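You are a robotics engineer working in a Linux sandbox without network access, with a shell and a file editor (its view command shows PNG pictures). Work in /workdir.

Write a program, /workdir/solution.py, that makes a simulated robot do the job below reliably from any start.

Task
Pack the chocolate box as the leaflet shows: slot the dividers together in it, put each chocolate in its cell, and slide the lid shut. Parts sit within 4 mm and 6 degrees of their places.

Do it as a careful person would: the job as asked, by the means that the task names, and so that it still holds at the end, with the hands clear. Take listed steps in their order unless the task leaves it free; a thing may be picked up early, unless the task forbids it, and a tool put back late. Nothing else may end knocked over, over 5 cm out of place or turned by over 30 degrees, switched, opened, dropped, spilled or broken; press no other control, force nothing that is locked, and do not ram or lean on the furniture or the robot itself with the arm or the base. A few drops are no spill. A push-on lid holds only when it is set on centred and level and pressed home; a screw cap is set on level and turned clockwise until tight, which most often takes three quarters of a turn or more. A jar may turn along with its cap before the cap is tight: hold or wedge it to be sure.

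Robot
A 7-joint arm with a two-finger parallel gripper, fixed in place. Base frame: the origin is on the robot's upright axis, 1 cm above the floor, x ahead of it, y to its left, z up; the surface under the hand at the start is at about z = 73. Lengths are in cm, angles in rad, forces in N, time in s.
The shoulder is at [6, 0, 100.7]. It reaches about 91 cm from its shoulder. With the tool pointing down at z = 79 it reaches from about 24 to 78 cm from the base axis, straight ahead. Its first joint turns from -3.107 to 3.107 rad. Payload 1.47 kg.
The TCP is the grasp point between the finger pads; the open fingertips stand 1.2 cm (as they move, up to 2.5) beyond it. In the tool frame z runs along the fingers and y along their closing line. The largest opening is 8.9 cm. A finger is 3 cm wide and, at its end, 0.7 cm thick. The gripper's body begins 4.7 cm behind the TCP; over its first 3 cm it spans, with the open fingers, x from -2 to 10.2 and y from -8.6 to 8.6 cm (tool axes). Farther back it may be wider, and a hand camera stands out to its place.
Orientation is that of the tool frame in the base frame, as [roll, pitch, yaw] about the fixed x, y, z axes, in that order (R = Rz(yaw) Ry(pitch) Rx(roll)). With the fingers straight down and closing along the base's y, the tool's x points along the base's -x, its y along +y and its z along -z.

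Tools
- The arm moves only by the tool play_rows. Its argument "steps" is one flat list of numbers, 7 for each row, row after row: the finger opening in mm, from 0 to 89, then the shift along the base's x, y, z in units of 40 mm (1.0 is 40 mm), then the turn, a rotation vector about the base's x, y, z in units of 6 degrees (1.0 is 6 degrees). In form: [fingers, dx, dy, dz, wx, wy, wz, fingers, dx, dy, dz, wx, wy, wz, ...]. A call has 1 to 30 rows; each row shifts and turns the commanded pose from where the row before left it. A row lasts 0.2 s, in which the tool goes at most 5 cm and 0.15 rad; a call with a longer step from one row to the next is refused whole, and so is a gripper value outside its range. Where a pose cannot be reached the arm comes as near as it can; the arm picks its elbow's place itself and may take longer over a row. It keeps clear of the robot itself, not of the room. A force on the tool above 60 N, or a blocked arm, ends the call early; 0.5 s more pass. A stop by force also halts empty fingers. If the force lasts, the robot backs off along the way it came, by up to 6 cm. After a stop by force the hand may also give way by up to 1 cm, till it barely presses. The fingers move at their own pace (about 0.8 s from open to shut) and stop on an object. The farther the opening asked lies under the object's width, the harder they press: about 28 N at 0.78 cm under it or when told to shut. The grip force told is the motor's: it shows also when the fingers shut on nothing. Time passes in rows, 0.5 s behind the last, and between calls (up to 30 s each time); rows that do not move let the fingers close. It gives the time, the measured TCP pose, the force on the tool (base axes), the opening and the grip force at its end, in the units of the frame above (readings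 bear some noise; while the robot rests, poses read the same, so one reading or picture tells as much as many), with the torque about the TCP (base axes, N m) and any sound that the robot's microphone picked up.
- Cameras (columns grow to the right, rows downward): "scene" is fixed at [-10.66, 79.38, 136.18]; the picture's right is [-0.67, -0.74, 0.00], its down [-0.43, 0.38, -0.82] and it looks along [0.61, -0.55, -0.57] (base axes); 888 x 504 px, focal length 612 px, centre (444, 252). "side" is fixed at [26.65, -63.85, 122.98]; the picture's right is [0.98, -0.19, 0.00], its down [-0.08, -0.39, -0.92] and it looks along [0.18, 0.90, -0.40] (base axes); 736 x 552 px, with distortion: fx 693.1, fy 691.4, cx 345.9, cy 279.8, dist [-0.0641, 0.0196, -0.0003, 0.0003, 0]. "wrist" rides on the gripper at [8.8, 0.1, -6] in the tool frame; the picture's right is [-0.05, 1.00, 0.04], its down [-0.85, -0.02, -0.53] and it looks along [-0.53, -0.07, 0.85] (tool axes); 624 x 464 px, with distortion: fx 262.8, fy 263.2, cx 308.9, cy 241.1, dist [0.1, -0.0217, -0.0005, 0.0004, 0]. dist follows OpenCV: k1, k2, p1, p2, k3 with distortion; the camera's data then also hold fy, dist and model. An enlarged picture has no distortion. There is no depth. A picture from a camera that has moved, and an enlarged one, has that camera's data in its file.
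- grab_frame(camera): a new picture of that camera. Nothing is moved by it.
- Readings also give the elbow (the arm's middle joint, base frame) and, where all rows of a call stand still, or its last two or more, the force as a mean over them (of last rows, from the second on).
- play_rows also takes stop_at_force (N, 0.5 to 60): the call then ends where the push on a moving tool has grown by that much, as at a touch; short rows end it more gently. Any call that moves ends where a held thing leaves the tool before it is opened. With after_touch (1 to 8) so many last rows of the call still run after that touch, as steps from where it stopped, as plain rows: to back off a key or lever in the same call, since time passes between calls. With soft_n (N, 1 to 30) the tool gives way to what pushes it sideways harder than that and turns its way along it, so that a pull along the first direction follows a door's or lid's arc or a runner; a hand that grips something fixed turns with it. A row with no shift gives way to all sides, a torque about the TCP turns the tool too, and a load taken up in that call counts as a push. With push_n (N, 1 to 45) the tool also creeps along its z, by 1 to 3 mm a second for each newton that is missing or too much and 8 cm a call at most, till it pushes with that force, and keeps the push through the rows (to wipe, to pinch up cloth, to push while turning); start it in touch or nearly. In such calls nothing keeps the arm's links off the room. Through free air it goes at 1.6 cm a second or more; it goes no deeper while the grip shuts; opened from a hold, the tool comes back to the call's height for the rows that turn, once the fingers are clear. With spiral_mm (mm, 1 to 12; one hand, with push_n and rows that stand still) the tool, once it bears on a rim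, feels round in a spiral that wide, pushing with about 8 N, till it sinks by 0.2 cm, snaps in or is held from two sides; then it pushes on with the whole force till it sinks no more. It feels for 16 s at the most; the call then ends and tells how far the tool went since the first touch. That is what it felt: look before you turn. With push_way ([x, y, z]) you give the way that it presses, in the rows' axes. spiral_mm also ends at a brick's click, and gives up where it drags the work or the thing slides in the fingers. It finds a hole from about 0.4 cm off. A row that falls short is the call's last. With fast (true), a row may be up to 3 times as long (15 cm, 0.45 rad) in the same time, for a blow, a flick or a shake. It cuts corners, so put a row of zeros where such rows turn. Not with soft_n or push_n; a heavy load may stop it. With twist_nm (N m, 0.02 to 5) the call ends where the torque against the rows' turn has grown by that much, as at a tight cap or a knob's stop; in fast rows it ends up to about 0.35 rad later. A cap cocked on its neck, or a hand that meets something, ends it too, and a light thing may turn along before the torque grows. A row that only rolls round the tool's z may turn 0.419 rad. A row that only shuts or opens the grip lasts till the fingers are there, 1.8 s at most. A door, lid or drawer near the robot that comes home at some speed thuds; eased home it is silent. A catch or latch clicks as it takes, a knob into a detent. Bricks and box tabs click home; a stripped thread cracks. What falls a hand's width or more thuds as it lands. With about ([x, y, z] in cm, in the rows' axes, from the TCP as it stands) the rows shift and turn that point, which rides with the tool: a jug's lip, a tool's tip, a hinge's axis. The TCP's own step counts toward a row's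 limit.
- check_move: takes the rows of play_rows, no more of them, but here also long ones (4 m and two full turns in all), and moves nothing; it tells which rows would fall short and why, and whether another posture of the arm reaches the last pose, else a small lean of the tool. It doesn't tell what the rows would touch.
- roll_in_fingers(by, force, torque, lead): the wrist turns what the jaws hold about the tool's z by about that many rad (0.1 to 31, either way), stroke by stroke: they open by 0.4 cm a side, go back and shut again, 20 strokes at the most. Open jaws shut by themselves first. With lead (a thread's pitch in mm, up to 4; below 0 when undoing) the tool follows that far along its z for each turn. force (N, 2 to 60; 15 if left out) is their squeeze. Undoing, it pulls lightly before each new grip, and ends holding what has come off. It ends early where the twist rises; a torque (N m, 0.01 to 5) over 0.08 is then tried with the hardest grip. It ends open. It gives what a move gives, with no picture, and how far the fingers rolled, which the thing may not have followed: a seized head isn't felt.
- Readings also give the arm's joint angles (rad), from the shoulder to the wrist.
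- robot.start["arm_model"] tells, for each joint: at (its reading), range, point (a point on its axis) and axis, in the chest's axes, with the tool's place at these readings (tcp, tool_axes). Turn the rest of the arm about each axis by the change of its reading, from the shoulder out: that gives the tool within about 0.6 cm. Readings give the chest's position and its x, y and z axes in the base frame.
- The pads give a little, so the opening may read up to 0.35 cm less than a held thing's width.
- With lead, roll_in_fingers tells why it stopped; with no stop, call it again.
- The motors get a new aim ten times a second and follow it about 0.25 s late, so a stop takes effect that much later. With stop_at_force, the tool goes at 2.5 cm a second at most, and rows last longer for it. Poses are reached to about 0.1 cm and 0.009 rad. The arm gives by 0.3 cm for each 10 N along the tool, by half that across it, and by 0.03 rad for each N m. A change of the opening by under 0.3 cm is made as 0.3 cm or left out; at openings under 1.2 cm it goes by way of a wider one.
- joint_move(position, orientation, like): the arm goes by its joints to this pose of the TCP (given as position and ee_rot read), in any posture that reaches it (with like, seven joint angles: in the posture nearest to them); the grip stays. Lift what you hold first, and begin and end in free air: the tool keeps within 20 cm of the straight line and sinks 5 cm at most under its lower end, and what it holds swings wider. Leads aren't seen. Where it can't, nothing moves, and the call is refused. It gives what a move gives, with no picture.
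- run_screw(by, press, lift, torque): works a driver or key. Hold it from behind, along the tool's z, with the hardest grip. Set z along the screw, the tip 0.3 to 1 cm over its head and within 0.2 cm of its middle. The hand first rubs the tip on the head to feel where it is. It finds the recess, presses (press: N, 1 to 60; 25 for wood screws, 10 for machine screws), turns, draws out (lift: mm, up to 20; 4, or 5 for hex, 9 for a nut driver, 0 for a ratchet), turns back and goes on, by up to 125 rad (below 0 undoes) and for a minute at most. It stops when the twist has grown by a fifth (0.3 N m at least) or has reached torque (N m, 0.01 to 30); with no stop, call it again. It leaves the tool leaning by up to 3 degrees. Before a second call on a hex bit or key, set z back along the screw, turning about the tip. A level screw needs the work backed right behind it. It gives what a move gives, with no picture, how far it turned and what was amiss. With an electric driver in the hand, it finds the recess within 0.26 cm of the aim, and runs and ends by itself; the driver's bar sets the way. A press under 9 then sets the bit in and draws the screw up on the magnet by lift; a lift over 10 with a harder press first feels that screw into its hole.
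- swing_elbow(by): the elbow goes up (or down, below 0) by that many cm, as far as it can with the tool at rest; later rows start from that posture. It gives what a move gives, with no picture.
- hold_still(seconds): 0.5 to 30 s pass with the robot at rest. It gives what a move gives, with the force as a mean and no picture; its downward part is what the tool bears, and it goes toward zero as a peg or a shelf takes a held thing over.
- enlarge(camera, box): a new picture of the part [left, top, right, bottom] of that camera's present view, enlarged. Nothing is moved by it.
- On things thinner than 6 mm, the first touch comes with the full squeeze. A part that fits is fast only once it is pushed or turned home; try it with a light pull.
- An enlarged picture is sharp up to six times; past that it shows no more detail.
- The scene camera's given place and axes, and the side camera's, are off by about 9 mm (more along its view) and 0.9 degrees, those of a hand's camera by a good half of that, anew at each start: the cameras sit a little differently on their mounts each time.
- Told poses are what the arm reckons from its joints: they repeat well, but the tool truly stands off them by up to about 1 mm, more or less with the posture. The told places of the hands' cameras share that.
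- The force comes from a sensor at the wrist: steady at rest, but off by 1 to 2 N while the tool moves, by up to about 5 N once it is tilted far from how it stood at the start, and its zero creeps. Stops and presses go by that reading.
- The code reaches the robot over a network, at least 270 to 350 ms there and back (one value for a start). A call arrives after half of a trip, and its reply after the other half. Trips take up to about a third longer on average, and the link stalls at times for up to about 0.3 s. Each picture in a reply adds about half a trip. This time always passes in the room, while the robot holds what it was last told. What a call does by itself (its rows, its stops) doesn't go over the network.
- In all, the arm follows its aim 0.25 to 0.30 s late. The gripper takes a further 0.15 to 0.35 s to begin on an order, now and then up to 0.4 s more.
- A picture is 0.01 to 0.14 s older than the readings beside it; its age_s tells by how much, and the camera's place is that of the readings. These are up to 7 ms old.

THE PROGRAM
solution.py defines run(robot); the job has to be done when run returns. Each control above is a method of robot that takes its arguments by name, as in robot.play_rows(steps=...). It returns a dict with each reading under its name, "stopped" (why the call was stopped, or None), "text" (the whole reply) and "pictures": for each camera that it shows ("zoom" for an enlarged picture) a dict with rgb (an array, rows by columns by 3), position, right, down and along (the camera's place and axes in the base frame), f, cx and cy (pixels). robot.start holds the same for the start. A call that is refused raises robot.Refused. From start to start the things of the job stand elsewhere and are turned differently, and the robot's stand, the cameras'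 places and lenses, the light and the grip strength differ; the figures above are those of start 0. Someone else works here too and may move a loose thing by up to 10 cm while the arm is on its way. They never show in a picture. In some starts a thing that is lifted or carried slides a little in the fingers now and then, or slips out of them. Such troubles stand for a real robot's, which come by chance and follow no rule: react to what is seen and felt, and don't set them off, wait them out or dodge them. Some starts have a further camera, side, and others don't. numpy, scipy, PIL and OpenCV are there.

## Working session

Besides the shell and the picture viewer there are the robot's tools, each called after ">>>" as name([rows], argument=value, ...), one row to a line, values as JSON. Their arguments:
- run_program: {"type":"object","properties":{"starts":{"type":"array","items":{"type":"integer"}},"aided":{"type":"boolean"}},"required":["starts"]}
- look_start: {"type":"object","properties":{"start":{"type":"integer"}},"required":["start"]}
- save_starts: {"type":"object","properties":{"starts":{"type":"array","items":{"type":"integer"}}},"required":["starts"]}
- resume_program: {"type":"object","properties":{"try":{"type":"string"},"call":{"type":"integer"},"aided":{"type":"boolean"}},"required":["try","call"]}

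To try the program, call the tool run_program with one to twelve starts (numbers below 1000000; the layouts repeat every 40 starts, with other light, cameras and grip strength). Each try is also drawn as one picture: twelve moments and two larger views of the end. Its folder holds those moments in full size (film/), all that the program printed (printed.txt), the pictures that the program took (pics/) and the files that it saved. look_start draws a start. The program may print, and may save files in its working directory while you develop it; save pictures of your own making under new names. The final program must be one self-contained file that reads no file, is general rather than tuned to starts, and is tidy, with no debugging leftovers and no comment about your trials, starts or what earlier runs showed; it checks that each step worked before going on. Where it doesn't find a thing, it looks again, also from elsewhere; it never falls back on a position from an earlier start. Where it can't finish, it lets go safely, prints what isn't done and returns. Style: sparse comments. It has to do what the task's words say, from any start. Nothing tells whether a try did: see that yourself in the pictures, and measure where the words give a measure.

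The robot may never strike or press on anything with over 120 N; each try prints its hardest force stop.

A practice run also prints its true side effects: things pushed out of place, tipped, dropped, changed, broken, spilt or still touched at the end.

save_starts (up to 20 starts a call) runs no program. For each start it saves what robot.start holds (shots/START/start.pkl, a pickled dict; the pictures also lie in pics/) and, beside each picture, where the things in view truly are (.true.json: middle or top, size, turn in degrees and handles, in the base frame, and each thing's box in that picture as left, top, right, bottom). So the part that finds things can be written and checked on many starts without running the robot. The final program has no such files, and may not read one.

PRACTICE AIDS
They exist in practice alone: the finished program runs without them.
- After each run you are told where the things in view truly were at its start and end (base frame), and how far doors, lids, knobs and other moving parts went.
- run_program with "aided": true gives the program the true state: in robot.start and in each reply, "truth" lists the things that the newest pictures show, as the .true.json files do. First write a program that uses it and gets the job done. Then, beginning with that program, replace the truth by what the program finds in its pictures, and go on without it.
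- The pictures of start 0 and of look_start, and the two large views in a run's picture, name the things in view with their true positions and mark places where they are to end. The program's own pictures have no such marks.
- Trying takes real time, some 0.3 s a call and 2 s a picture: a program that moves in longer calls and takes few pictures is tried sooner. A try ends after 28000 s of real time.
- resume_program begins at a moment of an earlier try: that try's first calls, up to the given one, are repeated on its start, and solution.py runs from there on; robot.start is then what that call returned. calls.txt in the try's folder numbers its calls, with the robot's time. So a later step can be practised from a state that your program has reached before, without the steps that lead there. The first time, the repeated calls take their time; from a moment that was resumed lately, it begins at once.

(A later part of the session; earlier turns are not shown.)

```bash
cd /workdir && wc -l src/*.py && cat src/k_steps.py
```

```text
   147 src/a_base.py
    18 src/a_debug.py
   221 src/b_arm.py
   218 src/c_view.py
    72 src/c_w.py
    27 src/d_kit.py
    61 src/e_leaflet.py
    75 src/f_box.py
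   120 src/g_dividers.py
    52 src/g_fallen.py
   151 src/h_sweets.py
   241 src/j_job.py
   979 src/k_steps.py
  2382 total
# ---------------------------------------------------------------- the steps

class Stock:
    """Where to look first for parts of one sort: where one slipped out, then where they were."""

    def __init__(self, bench):
        self.bench, self.spot, self.lost = bench, None, None

    def places(self):
        if self.lost is not None:
            yield self.lost
            self.lost = None
        if self.spot is not None:
            yield self.spot


class Step:
    """A piece of the job: `act` works at it and `done` looks whether it is finished."""

    name, tries = "", 6

    def __init__(self, bench, stock=None):
        self.bench, self.arm, self.eyes, self.scale = bench, bench.arm, bench.eyes, bench.scale
        self.stock, self.attempt = stock or Stock(bench), 0

    def run(self):
        for self.attempt in range(self.tries + 1):
            try:
                if self.attempt and self.done():
                    return
                if self.attempt < self.tries:
                    self.act()
            except Trouble as trouble:
                print(f"{self.name}: {trouble}.")
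                note('at', self.arm.pose.p, self.arm.reply['time'], self.arm.reply['stopped'])
                if isinstance(trouble, Slipped) and self.bench.source:
                    self.stock.lost = flat(self.arm.pose.p) + (self.arm.table + 1.5) * Z
                    self.bench.let_go(self.bench.source[1])
                self.bench.put_back()
        raise Trouble("it did not work after several attempts")

    def make_room(self):
        """Checks each new place of the box, and moves the box if it cannot be worked on there."""
        bench = self.bench
        if bench.station is None or norm(bench.box.p - bench.station) > 2:
            with suppress(Trouble):
                PlaceBox(bench).run()
            bench.station = bench.box.p


def bare_table(view, plan, box, scale, taken):
    """Each grid point's distance from anything but the table top and the box."""
    colour = np.log(cv2.GaussianBlur(plan.picture(view, view.colour, box.p[2]), (0, 0), 0.8) + 8)
    tint = np.dstack([colour[..., 0] - colour[..., 1], colour[..., 2] - colour[..., 1], colour[..., 1]])
    beyond = (abs(box.inv()(plan.ground)) - scale * BOX_HALF)[..., :2].max(2)
    usual = np.nanmedian(tint[(beyond > 2) & (beyond < 7)], 0)
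    bare = (abs(tint - usual + (0, 0, 0.15)) < (0.06, 0.06, 0.4)).all(2)
    bare = ndimage.median_filter(bare, 3) | (beyond < 1.8)
    bare[plan.index(taken)] = False
    return ndimage.distance_transform_edt(np.pad(bare, 1))[1:-1, 1:-1] * plan.cell


class PlaceBox(Step):
    """Moves the box, only if need be: to where the arm can fill and shut it, or back to where it stood."""

    name, tries = "Making room", 3

    def __init__(self, bench, home=None, keep_off=NO_LOAD):
        super().__init__(bench)
        self.home, self.keep_off = home, keep_off

    def awkward(self, box):
        def at(x, yaws):
            return min(self.arm.effort(box @ Pose(vec(x, 0, 8), pointing_down(yaw))) for yaw in yaws)

        across = math.pi / 2, -math.pi / 2
        lid = min(at(10, [yaw]) + at(31, [yaw]) for yaw in across)
        astray = 0 if self.home is None else norm(box.p - self.home)
        return lid if math.isinf(lid) else lid + at(-7, across) + at(0, (0, math.pi)) + max(0, astray - 1)

    def done(self):
        return self.awkward(self.bench.box) < 4

    def act(self):
        bench, arm = self.bench, self.arm
        if self.done():
            return
        arm.asked = WIDE
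        goal, grip, lift = self.choose(self.eyes.look_from(ring(bench.box.p, 40), 42))
        bench.look_at_box()
        note('moving box', goal.p - bench.box.p, wrap(goal.yaw - bench.box.yaw) / DEG, lift)
        bench.hover(bench.box @ grip, 1.9)
        if not bench.track_box(self.eyes.look()):
            raise Trouble("the box is no longer where it was")
        bench.take(bench.box @ grip, BOX_WALL * self.scale)
        try:
            arm.line(arm.pose.moved(lift * Z), 1.0)
            arm.line((goal @ grip).moved(lift * Z), 1.2)
            arm.feel(goal @ grip, 6, 0.3)
        finally:
            held = arm.pose @ grip.inv()
            bench.box = level(flat(held.p) + arm.table * Z, held.yaw)
            bench.let_go(1.9)
            bench.look_at_box()

    def choose(self, view):
        """The nearest easy place for the box, the grip on its wall and how high to lift it."""
        box, scale = self.bench.box, self.scale
        plan = Plan(box.p, 30, 0.3)
        free = bare_table(view, plan, box, scale, self.keep_off)
        foot = scale * BOX_HALF * lattice(np.linspace(-1, 1, 15), np.linspace(-1, 1, 9))
        walls = [pair for side in (1, -1) for pair in grips(scale * vec(0, side * 4.975, 3.55), BOX_WALL)]
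        places = []
        for shift, degrees in itertools.product(lattice(range(-12, 13, 2), range(-12, 13, 2)), range(-140, 141, 10)):
            goal = level(box.p + shift, box.yaw + degrees * DEG)
            room = free[plan.index(goal(foot))].min()
            if room > 0.8:
                cost = 0.1 * norm(shift) + (norm(shift) > 4.5) + abs(degrees) / 60 + max(0, 1.8 - room)
                places.append((cost, goal))
        options = []
        for cost, goal in sorted(places, key=lambda place: place[0]):
            if options and cost > min(option[0] for option in options):
                break
            cost += self.awkward(goal)
            if math.isfinite(cost):
                way = [box.blend(goal, share) for share in np.linspace(0, 1, 11)]
                clear = min(free[plan.index(pose(foot))].min() for pose in way) > 0.6
                options += [(cost + 2 * (not clear) + lean + self.arm.effort(*(pose @ grip for pose in way[::2])) / 3,
                             (goal, grip, 0.7 if clear else 4.8)) for lean, grip in walls if lean < 1.6]
        return cheapest(options, "there is no room to turn the box")


class Divider(Step):
    """Takes a divider off the block and pushes it down between the box's ribs."""

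    tries = 9

    def __init__(self, bench, stock, length, x):
        super().__init__(bench, stock)
        self.length = length
        self.name = "The long divider" if length == LONG else f"Short divider {SLOTS.index(x) + 1}"
        self.seat = level(self.scale * vec(x, 0, BOX_FLOOR + DIVIDER_HIGH), 0 if length == LONG else math.pi / 2)
        self.in_slot, self.tried, self.awkward = None, [], False

    def done(self):
        view = self.bench.look_at_box(self.slant())
        seat, fits = self.bench.box @ self.seat, []
        for height, pitch in itertools.product(np.arange(0, 2.9, 0.4), (0, -1.4, 1.4)):
            guess = seat.nudged(vec(0, 0, height, 0, pitch / self.length, 0))
            pose, score = fit(divider_top(self.length, ends=False), self.scale, guess, [view],
                              (0, 0, 0.3, 0, 0.08, 0), (0.25, 0.2, 0.15, 0.1))
            fits.append((score * min(1.0, 1.5 * shine([view], pose, 0.8 * self.length)), pose))
        score, pose = max(fits, key=lambda pair: pair[0])
        self.in_slot = pose if score > 0.5 else None
        note(self.name, score, pose.p[2] - seat.p[2], pose.tilt, level=2)
        return score > 0.5 and pose.p[2] - seat.p[2] + abs(pose.x[2]) * self.length / 2 < 0.28

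    def slant(self):
        """Looking across the divider shows how high it stands."""
        outward = self.bench.box.R.T @ toward(self.arm.bearing(self.bench.box.p))
        return 0.55 * self.seat.y * (1 if self.seat.y @ outward > 0 else -1)

    def act(self):
        if self.in_slot is not None:
            return self.press()
        self.make_room()
        stock = self.stock
        stock.find(self.length)
        try:
            fallen = [face for length, face in stock.fallen if length == self.length]
            options = self.options(stock.standing)
            if fallen and (self.bench.in_box(fallen[0].p) or not options):
                grip = Fallen(self, stock.examine(self.length, fallen[self.attempt % len(fallen)])).fetch()
            else:
                grip = self.fetch(*cheapest(options, "no divider can be gripped"))
            self.insert(grip)
        except Trouble:
            stock.across = None
            raise

    def seats(self, grip):
        seat = self.bench.box @ self.seat
        return [(self.arm.effort(pose @ grip, self.bench.above(pose @ grip, CARRY)), pose)
                for pose in (seat, seat.reversed())]

    def grips(self, depths):
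        """The grips on the faces with which the divider can be put in its slot, with their costs."""
        spots = (2.3, -2.3, 0, 6.7, -6.7) if self.length == LONG else (2.2, -2.2, 0)
        for x, depth in itertools.product(spots, depths):
            for lean, grip in grips(vec(x * self.scale, 0, -depth), DIVIDER_THICK):
                cost = min(cost for cost, _ in self.seats(grip))
                if math.isfinite(cost):
                    yield cost + lean + (depth < 1) + 0.4 * abs(abs(x) - 2.2) + 0.7 * (x * grip.x[0] > 0), grip

    def options(self, standing):
        options = []
        for part in (pose for length, pose in standing if length == self.length):
            obstacles = self.stock.obstacles(part)
            misses = sum(norm(part.p - spot) < 0.3 for spot in self.tried)
            for (cost, grip), opening in itertools.product(self.grips((1.1, 0.6)), (1.3, 0.8)):
                for skew in sorted(range(-20, 21, 4), key=abs):
                    pose = skewed(part @ grip, skew)
                    effort = self.arm.effort(pose, self.bench.above(pose, HOVER))
                    room = finger_room(pose, opening, obstacles)
                    if math.isfinite(effort) and room > 0.05:
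                        cost += effort + abs(skew) / 2 + 8 * max(0, 0.35 - room) + 4 * (misses + (opening < 1))
                        options.append((cost, (part, grip, skew, opening)))
                        break
        return options

    def fetch(self, part, grip, skew, opening):
        bench = self.bench
        note('grip', grip.p, grip.tilt / DEG, skew, opening, level=2)
        self.tried.append(part.p)
        bench.hover(skewed(part @ grip, skew), opening)
        view = self.eyes.look(around(part, (self.length / 2, 0), 1))
        part, score = fit(divider_top(self.length), self.scale, part, [view],
                          (0.1, 0.2, 0, 0, 0, 0.03), (0.25, 0.2, 0.15, 0.1))
        score *= min(1.0, 1.5 * shine([view], part, self.length * self.scale))
        note('hover', score, level=2)
        if score < 0.45:
            raise Trouble("the divider is no longer where it was")
        bench.take(skewed(part @ grip, skew), DIVIDER_THICK * self.scale, slack=0.17 + abs(skew) / 40)
        grip = part.inv() @ skewed(self.arm.pose, -skew)
        self.arm.rise(CARRY, 1.0)
        return grip

    def insert(self, grip):
        bench, scale = self.bench, self.scale
        seat = bench.box.inv() @ cheapest(self.seats(grip), "the slot is out of reach")
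        clear = (BOX_TOP - BOX_FLOOR) * scale + 0.5
        for aside, along in ((0, 0), (0, 0), (0.1, 0.1), (-0.1, -0.1), (0.15, -0.2), (-0.15, 0.2)):
            grip = self.in_hand(bench.carry_to_box(seat @ grip, clear), grip)
            goal = bench.box @ seat @ grip.moved(vec(along, aside, 0))
            if self.lower(goal):
                return bench.let_go(1.3)
            note('blocked', self.arm.pose.p - goal.p, self.arm.reply['force'])
        raise Trouble("the divider does not go between the ribs")

    def lower(self, goal):
        """Goes just past the rim, the ribs' tops and the notches in turn; False if one of them bears."""
        arm, scale = self.arm, self.scale
        for height, tolerance in ((BOX_TOP - BOX_FLOOR, 0.06), (DIVIDER_HIGH, 0.045), (DIVIDER_HIGH / 2, None)):
            if tolerance:
                ready = goal.moved((height * scale + 0.35) * Z)
                arm.play(arm.steps(arm.pose, ready, 2.0))
                arm.settle(ready, tolerance, self.length / 2)
            free = arm.weigh()
            if arm.feel(goal.moved((height * scale - 0.45) * Z), 5, 0.3) or arm.weigh() - free > 0.9:
                return False
            note('lower', height, arm.pose.p - goal.p, arm.reply['force'][2] - free)
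        arm.feel(goal.moved(-0.1 * Z), 6, 0.3)
        note('gap', arm.pose.p - goal.p, arm.reply['force'], level=2)
        return True

    def in_hand(self, view, grip):
        """The grip as it is now, since the divider may have slid."""
        expected = self.arm.pose @ grip.inv()
        part, score = held_divider(view, self.bench.from_afar(), self.length, self.scale, expected, grip(2 * Z))
        note('in hand', score, expected.inv()(part.p), turn_of(expected.R.T @ part.R), level=2)
        if self.arm.opening < 0.12:
            raise Slipped("the divider is no longer in the fingers")
        return part.inv() @ self.arm.pose if score > 0.5 else grip

    def press(self):
        """Presses a divider that stands high in its slot with the shut fingertips."""
        bench, arm, top = self.bench, self.arm, self.in_slot
        x = math.copysign(min(abs(top.x[2]) * 30, 0.25 * self.length), top.x[2])
        seat = bench.box @ self.seat
        poses = [(lean, seat @ grip) for lean, grip in grips(x * X, 0, np.arange(4) * math.pi / 2)]
        pose = cheapest([(3 * lean + arm.effort(pose), pose) for lean, pose in poses], "the slot is out of reach")
        arm.asked = 0
        arm.travel(bench.above(pose, CARRY))
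        arm.feel(pose.moved(-0.4 * Z), 15, 0.3)


class Fallen:
    """Gets a fallen divider between the pads; one that lies flat is first laid on the box's wall."""

    def __init__(self, step, face):
        self.step, self.bench, self.arm, self.face = step, step.bench, step.arm, face
        self.width, self.half = step.scale * DIVIDER_HIGH, step.scale * step.length / 2
        self.stood = Pose(vec(0, self.width, -DIVIDER_THICK) / 2, turn(-X * 90 * DEG))
        self.obstacles = np.vstack([step.stock.obstacles(face), step.stock.block])
        self.holds = list(step.grips([1.2]))

    def fetch(self):
        options = self.scoops(self.face, self.obstacles) if self.face.y[2] > 0.6 else []
        if not options:
            options = self.scoops(self.lay_on_wall(), None)
        grip, pose, opening = cheapest(options, "the divider is out of reach")
        arm, start = self.arm, pose.moved(-1.7 * pose.z)
        self.bench.hover(start, opening)
        if arm.feel(start, 4.5) or arm.feel(pose, 4.5, 0.3):
            raise Trouble("the fingers met something on the way down")
        arm.jaws(0)
        note('scoop', arm.opening, arm.reply['force'], arm.pose.p - pose.p, pose.tilt / DEG)
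< truncated lines 313-694 >
...x(place)
        goal = bench.box @ place
        for ready in (bench.above(goal, BOX_TOP + 3.4), goal.moved(0.4 * Z)):
            if ready.p[2] > goal.p[2] and not arm.feel(ready, 4.5):
                arm.settle(ready, 0.06, 3)
        arm.feel(goal, 4.5, 0.3)
        note('drop', arm.pose.p - goal.p, arm.reply['stopped'], arm.reply['finger_force'], arm.reply['force'][2], (goal @ grip.inv()).p[2] - bench.box(self.cell)[2], (grip.inv().p)[0])
        self.released = True
        bench.let_go(self.loose)


ENTRY = 1.3  # how deep the first stroke takes the lid's tip


class Lid(Step):
    """Takes the lid by its handle, feeds it into the grooves and pushes it shut."""

    name, tries = "The lid", 8

    def __init__(self, bench):
        super().__init__(bench)
        self.shut = Pose(self.scale * vec(BOX_WALL - BOX_HALF[0] + LID_HALF[0], 0, GROOVE + LID_THICK))
        self.mouth = (2 * BOX_HALF[0] - BOX_WALL) * self.scale
        self.handle = Pose(self.scale * flat(HANDLE))
        self.tips = lattice((-9,), (-4.5, 4.5))
        self.in_grooves, self.home, self.pushes = None, None, 0

    def in_box(self, out, lift=0.0):
        """The lid's pose when it lacks this much of being shut."""
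        return self.bench.box @ self.shut.moved(out * X + lift * Z)

    def done(self):
        self.arm.asked = WIDE
        beyond = 17 if self.in_grooves is None else max(12, self.in_grooves + 1)
        view, fits = self.bench.look_at_box(distance=30, beyond=beyond), []
        for out in np.arange(0, self.mouth - 3, 0.5):
            lid, score = fit_lid([view], self.scale, self.in_box(out), (0.4, 0.1, 0.05, 0, 0, 0.01), LID_ENDS)
            window = math.prod(support([(view, edge.at(lid, self.scale))], 0.25, 0.35) for edge in LID_WINDOW)
            fits.append((lid, (0.9 + 0.1 * score) * window * has_handle([view], lid, self.scale)))
        lid, score = strongest(fits)
        out = self.in_box(0).inv()(lid.p)[0]
        self.in_grooves = out if score > 0.4 else None
        note('lid at', score, out)
        return score > 0.4 and out < 0.1 + 0.02 * self.pushes

    def act(self):
        if self.in_grooves is not None:
            return self.push(self.in_grooves)
        if self.home is None:
            self.home = self.bench.box.p
        lid = self.find()
        depth = self.depth(lid)
        if depth is None:
            with suppress(Trouble):
                PlaceBox(self.bench, self.home, LID_FRAME.at(lid, self.scale).points).run()
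        elif depth > 4:
            return self.push(self.mouth - depth)
        options = self.options(lid)
        if all(math.isinf(cost) for cost, _ in options):
            return self.drag(lid)
        grip = self.fetch(lid, *cheapest(options, ""))
        if depth is None:
            return self.feed(grip)
        free = self.arm.weigh() - 0.4
        self.arm.play(self.arm.steps(self.arm.pose, self.in_box(self.mouth - depth, 0.1) @ grip, 0.5))
        self.bench.from_afar(10)
        self.slide(grip, depth, free)
        self.let_go(grip)

    def depth(self, lid):
        """How far the lid's tip already sticks in the grooves, if it does."""
        x, y, z = self.in_box(self.mouth).inv()(lid(-self.scale * LID_HALF[0] * X)) + self.scale * LID_HALF[0] * X
        return -x if x < -0.2 and abs(y) < 0.7 and abs(z) < 0.55 and lid.x @ self.bench.box.x > 0.97 else None

    def find(self):
        bench = self.bench
        self.arm.asked = WIDE
        for spot in itertools.chain(self.stock.places(), (lid_spot(bench, views) for views in bench.surveys())):
            if spot is not None:
                views = self.eyes.look_twice(spot, 13)
                lid, score = strongest(lid_in(views, flat(spot) + (self.arm.table + height) * Z, 12, self.scale)
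                                       for height in (1.2, 3.8))
                note('lid', score, level=2)
                if score > 0.65:
                    self.stock.spot = lid.p
                    return lid
        raise Trouble("the lid is not to be seen")

    def width(self, grip):
        return 2 * self.scale * HANDLE_HALF[abs(grip.y).argmax()]

    def grips(self):
        """Grips across the handle and, at a price, on its ends."""
        tip = self.handle.p + 0.3 * Z
        for price, half, yaw in zip((0, 1.5), HANDLE_HALF, (math.pi / 2, 0)):
            for lean, grip in grips(tip, 2 * half * self.scale, (yaw, yaw + math.pi)):
                yield price + lean, grip.moved(1.15 * math.sin(grip.tilt) * Z)

    def options(self, lid):
        """Grips with their skews; only in the narrow grip does the lid turn to follow the pads."""
        options = []
        for (cost, grip), skew in itertools.product(self.grips(), range(-15, 16, 3)):
            cost += abs(skew) / 3.5 * self.width(grip)
            grip = grip.moved((self.width(grip) / 2 + 0.7) * abs(skew) * DEG * Z)
            if abs(grip.y[1]) > 0.5:
                grip, skew = skewed(grip, skew), 0
            pose = skewed(lid @ grip, skew)
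            cost += self.arm.effort(pose, self.bench.above(pose, HOVER),
                                    self.in_box(self.mouth - 8) @ grip, self.in_box(self.mouth + 2.5) @ grip)
            options.append((cost if cost < 20 else math.inf, (grip, skew)))
        return options

    def drag(self, lid):
        shift = -12 * toward(self.arm.bearing(lid.p))
        self.bench.drag(lid(lattice((0, -2, -4, -6), (0, -2, 2))), shift)
        self.stock.spot = lid.p + shift

    def fetch(self, lid, grip, skew):
        bench, arm = self.bench, self.arm
        note('lid grip', self.width(grip), grip.tilt / DEG, skew, lid.tilt / DEG)
        bench.hover(skewed(lid @ grip, skew), self.width(grip) + 1.3)
        lid, score = fit(LID_FRAME, self.scale, lid, [self.eyes.look()], (0.5, 0.5, 0.05, 0, 0, 0.04))
        note('hover', score, level=2)
        if score < 0.55:
            raise Trouble("the lid is no longer where it was")
        bench.take(skewed(lid @ grip, skew), self.width(grip), slack=0.45 + abs(skew) / 40)
        return lid.inv() @ skewed(arm.pose, -skew)

    def locate(self, views, lid, slack, wide):
        """The lid's pose in the views; a wide search tries it drooping and rolled, the mildest first."""
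        fits = [(lid, 0)]
        turns = lattice((0, -2, 2, -4, 4), np.arange(-9, 7.1, 0.75)) if wide else [0 * Z]
        for angles in sorted(turns, key=norm):
            if views and strongest(fits)[1] < 0.8:
                guess = lid @ self.handle.nudged(np.r_[0 * Z, angles * DEG]) @ self.handle.inv()
                pose, score = fit_lid(views, self.scale, guess, slack)
                fits.append((pose, score - 0.03 * (wrap(pose.yaw - guess.yaw) / slack[5]) ** 2))
        seen, score = strongest(fits)
        if views: note('lid in hand', len(views), len(fits), score, lid.inv()(seen(-9 * X)) + 9 * X, turn_of(lid.R.T @ seen.R), level=2)
        return (seen, True) if score > 0.6 else (lid, False)

    def in_hand(self, grip):
        """The grip as it is now: the wrist camera shows how the lid sits, the others where its tip hangs."""
        close = [self.eyes.look()] if grip.x[0] < 0.5 else []
        lid, known = self.locate(close, self.arm.pose @ grip.inv(), (0.1, 0.5, 0.3, 0.08, 0.03, 0.03), True)
        afar = self.bench.from_afar(10)
        lid, seen = self.locate(afar, lid, (0.1, 0.1, 0.1, 0.008, 0.01 if known else 0.03, 0.007), not known)
        if (close or afar) and not (known or seen):
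            raise Trouble("the lid does not sit right in the fingers")
        return lid.inv() @ self.arm.pose

    def feed(self, grip):
        """Brings the lid's tip into the grooves; where it misses them, the box gives way."""
        bench, arm = self.bench, self.arm
        arm.load = grip.inv()(around(Pose(), LID_HALF, 0))
        for lift in (0.03, 0.13, -0.06):
            self.approach(grip)
            grip = self.aim(grip, self.in_box(self.mouth + 0.5, lift))
            free = arm.weigh()
            stopped = arm.feel(arm.pose.moved(-(0.5 + ENTRY) * bench.box.x), 6, 0.3)
            depth = ENTRY - bench.shoved()
            entered = not stopped and (bench.watching and depth > 0.85 or depth > 0.3 and self.held_down(free))
            if entered and self.slide(grip, depth, free) > 3:
                return self.let_go(grip)
            note('!! lid blocked', lift, depth, entered)
            arm.line(self.in_box(self.mouth + 2.5, lift) @ grip, 0.6)
            if entered and self.held_down(free):
                return self.let_go(grip)
        raise Trouble("the lid does not enter the grooves")

    def approach(self, grip):
        """Looks at the box from over it, then brings the lid in front of its open end."""
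        bench, arm = self.bench, self.arm
        arm.rise(CARRY + 2, 1.0)
        poses = [(0.1 * out, arm.raised(self.in_box(out) @ grip, CARRY + 5)) for out in (1, 5, 9, 13)]
        arm.travel(min(poses, key=lambda pair: pair[0] + arm.effort(pair[1]))[1], 2.5)
        if not bench.track_box(self.eyes.look(), enough=0.62 - 0.04 * self.attempt):
            raise Trouble("the box is no longer where it was")
        arm.travel(bench.above(self.in_box(self.mouth + 2.5) @ grip, CARRY + 2), 2.5)
        arm.line(self.in_box(self.mouth + 2.5, 0.5) @ grip, 1.0)

    def aim(self, grip, ready):
        """Lines the lid up by sight and by touch, and anew if it has slid in the fingers meanwhile."""
        arm = self.arm
        grip = self.in_hand(grip)
        for _ in range(4):
            for _ in range(2):
                arm.settle(ready @ grip, 0.05, 18)
                grip = self.in_hand(grip)
                if abs((arm.pose @ grip.inv())(self.tips) - ready(self.tips)).max() < 0.15:
                    break
            seen, felt = grip, self.touched(grip)
            arm.settle(ready @ felt, 0.05, 18)
            grip = self.in_hand(seen)
            slid = (arm.pose @ grip.inv())(self.tips) - (arm.pose @ seen.inv())(self.tips)
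            note('slid', slid[:, 2])
            if abs(slid[:, 2].mean()) < 0.15:
                return felt
        arm.settle(ready @ grip, 0.05, 18)
        return grip

    def touched(self, grip):
        """The grip with the tip's height set right by a touch on top of the rails."""
        arm, top, error = self.arm, (BOX_TOP - GROOVE) * self.scale, 0.0
        outside, inside = (self.in_box(self.mouth + out, top + 0.6) @ grip for out in (0.5, -1.3))
        arm.line(outside, 1.0)
        arm.line(inside, 1.0)
        free = arm.weigh()
        for drop in np.arange(0.3, 1.4, 0.2):
            arm.line(inside.moved(-drop * Z))
            bearing = arm.weigh() - free
            note('tip', ((arm.pose @ grip.inv())(-8 * X) - self.in_box(0, top).p)[2], bearing)
            if bearing > 0.6:
                error = ((arm.pose @ grip.inv())(-8 * X) - self.in_box(0, top).p)[2] + 0.05 * bearing
                break
        arm.line(inside, 1.0)
        arm.line(outside, 1.0)
        note('tip error', error)
        return self.handle.nudged(vec(0, 0, 0, 0, error / 16.3, 0)) @ self.handle.inv() @ grip

    def held_down(self, free):
        """Tells whether the tip lies under the rails, by lifting it a little."""
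        arm, pose = self.arm, self.arm.pose
        for lift in (0.25, 0.5, 0.75):
            arm.line(pose.moved(lift * Z))
            note('lifted', lift, arm.reply['force'][2] - free)
            if arm.weigh() - free < -0.7:
                arm.line(pose)
                return True
        return False

    def slide(self, grip, depth, free):
        """Slides the lid on until the grooves can bear it, and gives its depth; it must not lift the box."""
        bench, arm = self.bench, self.arm
        track, shoved, stuck = (bench.box.inv() @ arm.pose).moved(depth * X), 0.0, False
        way = ENTRY - depth
        try:
            while depth + 1.2 * min(shoved, 2) < (7 if bench.watching else 9) and shoved < 3.5 and not stuck:
                wanted, least = (0.8, 0.25) if way > 0.5 else (0.15, -0.8)
                for _ in range(4):
                    bearing = arm.weigh() - free
                    error = bearing - wanted
                    if abs(error) > 0.55:
                        track = track.moved(np.clip(0.04 * error + math.copysign(0.045, error), -0.16, 0.16) * Z)
                    if bearing > least:
                        break
                    arm.line(bench.box @ track.moved(-depth * X))
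                    note('lowered', bearing)
                note('bearing', bearing)
                stuck = arm.feel(bench.box @ track.moved(-(depth + 2.2) * X), 8, 0.45)
                way = bench.shoved()
                depth, shoved = track.p[0] - bench.box.inv()(arm.pose.p)[0], shoved + way
        except Trouble:
            self.let_go(grip)
            raise
        return depth

    def let_go(self, grip):
        self.stock.spot = (self.arm.pose @ grip.inv()).p
        self.bench.let_go(self.width(grip) + 1.3)

    def push(self, out):
        """Eases the lid home with the finger behind its handle.

        Short rising strokes take the lid's weight off the grooves, so that the loose box stays put."""
        bench, arm = self.bench, self.arm
        grip = cheapest([(3 * cost + arm.effort(self.in_box(0) @ grip, self.in_box(out) @ grip), grip)
                         for cost, grip in self.grips() if abs(grip.y[0]) > 0.5], "the lid's handle is out of reach")
        arm.asked = self.width(grip) + 1.6
        arm.travel(bench.above(self.in_box(out) @ grip, CARRY))
        if arm.feel(self.in_box(out) @ grip):
            raise Trouble("the fingers met something on the way down")
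        path, stroke = [arm.pose], ((1.35, 0.85), (0.95, 0.85), (1.05, 0))
        for start, (ahead, lift) in itertools.product(np.arange(out, 1.5, -0.65), stroke):
            corner = self.in_box(start - ahead, lift) @ grip
            path += arm.steps(path[-1], corner, 0.35) + [corner]
        arm.play(path[1:] + arm.steps(path[-1], self.in_box(-1.6, 0.4) @ grip, 0.35), stop_at_force=15)
        self.pushes += 1
        note('pushed', arm.reply['force'], arm.reply['stopped'])
        arm.line(arm.pose.moved(0.6 * bench.box.x))


def run(robot):
    bench = Bench(robot)
    doing = "Looking over the table"
    try:
        bench.survey()
        bench.read_leaflet()
        bench.measure_box()
        stock, platter = DividerStock(bench), Platter(bench)
        steps = [Divider(bench, stock, LONG, 0.0)] + [Divider(bench, stock, SHORT, x) for x in SLOTS]
        steps += [Chocolate(bench, platter, index) for index in range(len(CELLS))]
        steps += [Lid(bench)]
        for step in steps:
            doing = step.name
            step.run()
        print("The box is packed and its lid is shut.")
    except Exception as trouble:
        print(f"Not done from this step on. {doing}: {trouble}.")
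    with suppress(Trouble):
        bench.put_back()
```

```bash
cd /workdir && cat src/a_base.py src/a_debug.py src/b_arm.py
```

```text
"""Packs the chocolate box: dividers, chocolates as the leaflet's chart shows, then the lid."""
import copy
import itertools
import math
from contextlib import suppress

import cv2
import numpy as np
from scipy import ndimage
from scipy.spatial.transform import Rotation

X, Y, Z = np.eye(3)
DEG = math.pi / 180


class Trouble(Exception):
    """A step that did not work."""


# ---------------------------------------------------------------- geometry

def vec(*values):
    return np.array(values, float)


def unit(v):
    return v / (np.linalg.norm(v, axis=-1, keepdims=True) + 1e-12)


def norm(v):
    return float(np.linalg.norm(v))


def flat(v):
    return v * vec(1, 1, 0)


def wrap(angle, period=2 * math.pi):
    return (angle + period / 2) % period - period / 2


def heading(v):
    return math.atan2(v[1], v[0])


def toward(angle):
    return np.stack([np.cos(angle), np.sin(angle), np.zeros_like(angle)], -1)


def turn(rotvec):
    return cv2.Rodrigues(np.asarray(rotvec, float))[0]


def turn_of(matrix):
    return Rotation.from_matrix(matrix).as_rotvec()


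def turn_between(a, b):
    axis = np.cross(a, b)
    return unit(axis) * math.atan2(norm(axis), a @ b)


def lattice(xs, ys, zs=(0,)):
    return np.array(list(itertools.product(xs, ys, zs)), float)


def ring(centre, radius, count=16):
    return centre + radius * toward(np.arange(count) * 2 * math.pi / count)


class Pose:
    """A rigid placement; `a @ b` chains placements and `a(points)` maps points."""

    def __init__(self, p=(0, 0, 0), R=np.eye(3)):
        self.p, self.R = np.array(p, float), np.array(R, float)
        self.x, self.y, self.z = self.R.T

    def __matmul__(self, other):
        return Pose(self(other.p), self.R @ other.R)

    def __call__(self, points):
        return np.asarray(points, float) @ self.R.T + self.p

    def inv(self):
        return Pose(-self.p @ self.R, self.R.T)

    def moved(self, shift):
        return Pose(self.p + shift, self.R)

    def nudged(self, six):
        return self @ Pose(six[:3], turn(six[3:6]))

    def reversed(self):
        return self @ level((0, 0, 0), math.pi)

    def gap(self, other):
        return norm(self.p - other.p), norm(turn_of(self.R @ other.R.T))

    def blend(self, other, share):
        return Pose(self.p + share * (other.p - self.p),
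                    turn(share * turn_of(other.R @ self.R.T)) @ self.R)

    @property
    def yaw(self):
        return heading(self.x)

    @property
    def tilt(self):
        return math.acos(min(1.0, abs(self.z[2])))


def level(p, yaw):
    return Pose(p, turn(Z * yaw))


def pointing_down(yaw):
    return turn(Z * yaw) @ np.diag([1.0, -1.0, -1.0])


class Outline:
    """Points on a thing's edges, each with a stretch of edge and the way into the thing."""

    def __init__(self, points, along, inward, layer="wood"):
        self.points, self.along, self.inward, self.layer = points, along, inward, layer

    @classmethod
    def of(cls, edges, spacing=0.6, layer="wood"):
        rows = []
        for start, end, inward in edges:
            span = np.subtract(end, start)
            count = max(2, round(norm(span) / spacing))
            rows += [(start + span * (i + 0.5) / count, span / count, inward) for i in range(count)]
        return cls(*np.array(rows, float).transpose(1, 0, 2), layer)

    def at(self, pose, scale=1.0):
        return Outline(pose(self.points * scale), scale * self.along @ pose.R.T,
                       self.inward @ pose.R.T, self.layer)

    def part(self, keep):
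        return Outline(self.points[keep], self.along[keep], self.inward[keep], self.layer)


def mirrored(edges, axis):
    flip = 1 - 2 * axis
    return edges + [tuple(flip * v for v in edge) for edge in edges]


DEBUG = 0
NOTES = []
VERBOSE = 0


def note(*items, level=1):
    def text(v):
        if isinstance(v, (np.ndarray, list, tuple)):
            return '[' + ' '.join(text(u) for u in v) + ']'
        return ('%.3f' % v if abs(v) < 0.02 else '%.2f' % v) if isinstance(v, (float, np.floating)) else str(v)
    line = ' '.join(text(v) for v in items)
    NOTES.append('#%d ' % len(CALLS) + line)
    if level <= VERBOSE:
        print(NOTES[-1])


CALLS = []
STRENGTH = []
# ---------------------------------------------------------------- the arm

WIDE, HOVER, CARRY = 8.9, 8.8, 10.5
HAND = np.array([(0, 4, 0, 2.2), (0, -4, 0, 2.2), (0, 5.5, -5.5, 3.2), (0, -5.5, -5.5, 3.2),
                 (0, 0, -11, 6.5), (0, 0, -18, 5.5), (0, 0, -26, 7), (10, 0, -7, 3), (-6, 0, -12, 3)])
NO_LOAD = np.zeros((0, 3))


def fingertip(opening):
    """How far the fingertips stand beyond the TCP."""
    return math.sqrt(5.47 ** 2 - ((opening - 1.9) / 2) ** 2) - 2.97


def finger_room(pose, opening, points):
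    """How far the points stay from the fingers."""
    x, y, z = np.moveaxis(pose.inv()(points), -1, 0)
    x, y, z = abs(x), abs(y) - opening / 2, z - fingertip(opening)
    plate = np.max([x - 1.5, y - 0.7, z], 0)
    backing = np.max([x - 0.85, y - 1.35 + np.minimum(z + 3.3, 0), z + 0.75], 0)
    return np.minimum(plate, backing).min(-1)


def grips(tip, width, yaws=(0, math.pi)):
    """Tool poses that put the fingertips at this point of a part, each with the cost of its lean."""
    for yaw, lean in itertools.product(yaws, range(-35, 36, 5)):
        R = pointing_down(yaw) @ turn(Y * lean * DEG)
        yield abs(lean) / 10, Pose(tip - R[:, 2] * fingertip(width), R)


def skewed(pose, degrees):
    """The pose leant across the closing line; a light part follows the pads as it is lifted."""
    return pose @ Pose(2 * Z, turn(X * degrees * DEG)) @ Pose(-2 * Z)


class Slipped(Trouble):
    """The held thing left the fingers."""


class Unreached(Trouble):
    """The arm found no way to a pose."""


class Arm:
    def __init__(self, robot):
        self.robot = robot
        self.update(robot.start)
        self.shoulder = np.add(robot.start["chest position"], robot.start["arm_model"]["point"][1])
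        self.asked = WIDE
        self.table = 74.0
        self.leaflet, self.load = None, NO_LOAD

    def ask(self, control, **arguments):
        try:
            self.update(getattr(self.robot, control)(**arguments))
        except self.robot.Refused as refusal:
            raise Unreached(f"the arm refused a move ({refusal})") from None

    def update(self, reply):
        self.reply, self.opening = reply, reply["opening"]
        self.pose = Pose(reply["position"], Rotation.from_euler("xyz", reply["ee_rot"]).as_matrix())

    def bearing(self, point):
        return heading(point - self.shoulder)

    def radius(self, point):
        return norm(flat(point - self.shoulder))

    def posture(self, pose):
        """With the elbow up: the wrist's distance from the shoulder, its bend and its roll."""
        flange = pose.p - 24.7 * pose.z - self.shoulder
        forearm = flat(flange)
        for _ in range(3):
            side = unit(forearm - pose.z * (forearm @ pose.z))
            wrist = flange - 7.6 * side
            stretch = norm(wrist)
            fold = math.acos(min(1.0, (stretch ** 2 + 35.1 ** 2 - 29.8 ** 2) / (2 * 35.1 * stretch)))
            pitch = math.asin(wrist[2] / stretch) - fold - 0.222
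            forearm = math.cos(pitch) * unit(flat(wrist)) + math.sin(pitch) * Z
        bend = math.asin(pose.z @ np.cross(unit(np.cross(Z, wrist)), forearm) * 0.999)
        return stretch, bend, math.atan2(side @ pose.y, side @ pose.x)

    def room(self, pose):
        """The hand's distance from the leaflet."""
        if self.leaflet is None:
            return 99.0
        frame, span = self.leaflet
        balls = np.vstack([HAND, np.pad(self.load, ((0, 0), (0, 1)))])
        centres = (pose(balls[:, :3]) - frame.p) @ frame.R
        return (np.linalg.norm(centres - np.clip(centres, *span), axis=1) - balls[:, 3]).min()

    def effort(self, *poses):
        """Zero for easy poses, growing for awkward ones, infinite for impossible ones."""
        total = 0.0
        for pose in poses:
            stretch, bend, roll = self.posture(pose)
            room, lowest = self.room(pose), (pose(HAND[2:, :3])[:, 2] - HAND[2:, 3]).min()
            if not (19 < stretch < 64 and self.radius(pose.p) > 26 and bend > 0.25
                    and abs(roll) < 2.75 and room > -1 and lowest > self.table + 3):
                return math.inf
            total += (max(0, stretch - 60) / 4 + max(0, 24 - stretch) / 5 + 3 * max(0, 0.5 - bend)
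                      + max(0, abs(roll) - 2.2) + max(0, 3 - room) ** 2)
        return total

    def play(self, poses, **options):
        """Runs through the poses and tells whether something stopped the arm."""
        for first in range(0, len(poses), 30):
            rows, before = [], self.pose
            for pose in poses[first:first + 30]:
                rows += [10 * self.asked, *(pose.p - before.p) / 4,
                         *turn_of(pose.R @ before.R.T) / (6 * DEG)]
                before = pose
            self.ask("play_rows", steps=[float(v) for v in rows], **options)
            if "left the tool" in (self.reply["stopped"] or ""):
                raise Slipped("the part slipped out of the fingers")
            if self.reply["stopped"] or self.pose.gap(before)[0] > 0.9 or self.pose.gap(before)[1] > 0.03:
                return True
        return False

    def steps(self, start, goal, pace):
        distance, angle = start.gap(goal)
        count = max(1, math.ceil(max(distance / pace, angle / min(0.11, 0.06 * pace))))
        return [start.blend(goal, (i + 1) / count) for i in range(count)]

    def line(self, goal, pace=2.0):
        if self.play(self.steps(self.pose, goal, pace) + [goal]):
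            raise Trouble("the arm was held up")

    def feel(self, goal, force=5.0, pace=0.5):
        """Moves slowly and tells whether it touched something on the way."""
        return self.play(self.steps(self.pose, goal, pace), stop_at_force=force)

    def settle(self, goal, tolerance=0.05, lever=8.0):
        """Small corrections fall in the motors' dead band, so each goes by a short detour."""
        for _ in range(6):
            shift, angle = goal.p - self.pose.p, goal.gap(self.pose)[1]
            if norm(shift * (1, 1, 0.6)) < tolerance and angle * lever < tolerance:
                return
            detour = goal.nudged(vec(0, 0, 0, 0, 0, 0.02)).moved(0.4 * Z)
            self.play(self.steps(self.pose, detour, 2.0) + [goal, goal])
            tolerance *= 1.1

    def weigh(self):
        """The upward force on the resting tool."""
        self.ask("hold_still", seconds=0.8)
        return self.reply["force"][2]

    def jaws(self, opening):
        self.asked = min(max(opening, 0.0), WIDE)
        self.play([self.pose])

    def raised(self, pose, height):
        """The pose lifted to this height over the table, and drawn in if the reach ends."""
        goal = pose.moved(max(0.0, self.table + height - pose.p[2]) * Z)
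        while self.posture(goal)[0] > max(64.4, self.posture(pose)[0]):
            goal = goal.moved(-0.1 * toward(self.bearing(goal.p)))
        return goal

    def rise(self, height, pace=2.0):
        goal = self.raised(self.pose, height)
        if goal.gap(self.pose)[0] > 0.2:
            self.line(goal, pace)

    def route(self, goal, inward, upward, pace):
        """Poses to the goal by a bowed path, along which the wrist never turns through its stop."""
        def angles(pose):
            lean = turn_between(-Z, pose.z)
            own = turn(-Z * self.bearing(pose.p))
            return np.r_[own @ lean, heading(own @ turn(-lean) @ pose.x)]

        def at(share):
            p = self.pose.p + share * (goal.p - self.pose.p)
            bearing = self.bearing(p)
            bow = min(1.0, 2 * math.sin(math.pi * share))
            p = p + bow * (upward * Z - min(inward, self.radius(p) - 34) * toward(bearing))
            mixed = first + share * (last - first)
            return Pose(p, turn(Z * bearing) @ turn(mixed[:3]) @ pointing_down(mixed[3]))

        first, last = angles(self.pose), angles(goal)
        shares = np.linspace(0, 1, 61)
        fine = [at(share) for share in shares]
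        rows = np.cumsum([0] + [max(np.divide(a.gap(b), (pace, 0.03 * pace))) + 1e-9
                                for a, b in zip(fine, fine[1:])])
        count = math.ceil(rows[-1]) + 2
        speeds = np.minimum(1, np.minimum(np.arange(1, count + 1), np.arange(count, 0, -1)) / 2.5)
        return [at(share) for share in np.interp(np.cumsum(speeds) / speeds.sum(), rows / rows[-1], shares)]

    def travel(self, goal, pace=3.7):
        needed = min(2.0, self.room(self.pose), self.room(goal)) - 0.3
        for inward, upward in ((0, 0), (4, 0), (9, 0), (15, 4), (24, 8)):
            path = self.route(goal, inward, upward, pace)
            if all(self.room(pose) > needed and self.posture(pose)[0] < 64.5 for pose in path):
                break
        if self.play(path + [goal]):
            if self.reply["stopped"]:
                raise Trouble("the arm met something on its way")
            self.unwind(goal)
        self.lift_elbow(6)

    def unwind(self, goal):
        """Goes to the goal by the joints, well above the table, ending with the elbow up."""
        note('!! unwind', self.reply['joint angles'])
        near = flat(self.shoulder) + 46 * toward(self.bearing(self.pose.p)) + (self.table + 22) * Z
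        for pose in (self.raised(self.pose, CARRY + 2), Pose(near, self.pose.R)):
            self.play(self.steps(self.pose, pose, 2.0))
        for pose in (self.pose, self.raised(goal, CARRY + 7)):
            with suppress(Unreached):
                self.ask("joint_move", position=pose.p.tolist(),
                         orientation=Rotation.from_matrix(pose.R).as_euler("xyz").tolist(),
                         like=[self.bearing(pose.p), 0.3, 0, 1.6, 0, 1.2, -self.posture(pose)[2]])
            note('joints', self.reply['joint angles'])
        if self.play(self.route(goal, 0, 0, 2.5) + [goal]):
            raise Unreached("the arm was held up")

    def lift_elbow(self, allowed):
        """Brings the elbow back up once it hangs this far to one side."""
        across = unit(np.cross(Z, self.pose.p - 24.7 * self.pose.z - self.shoulder))
        if abs(across @ (self.reply["elbow"] - self.shoulder)) > allowed:
            with suppress(Trouble):
                self.ask("swing_elbow", by=15)
```

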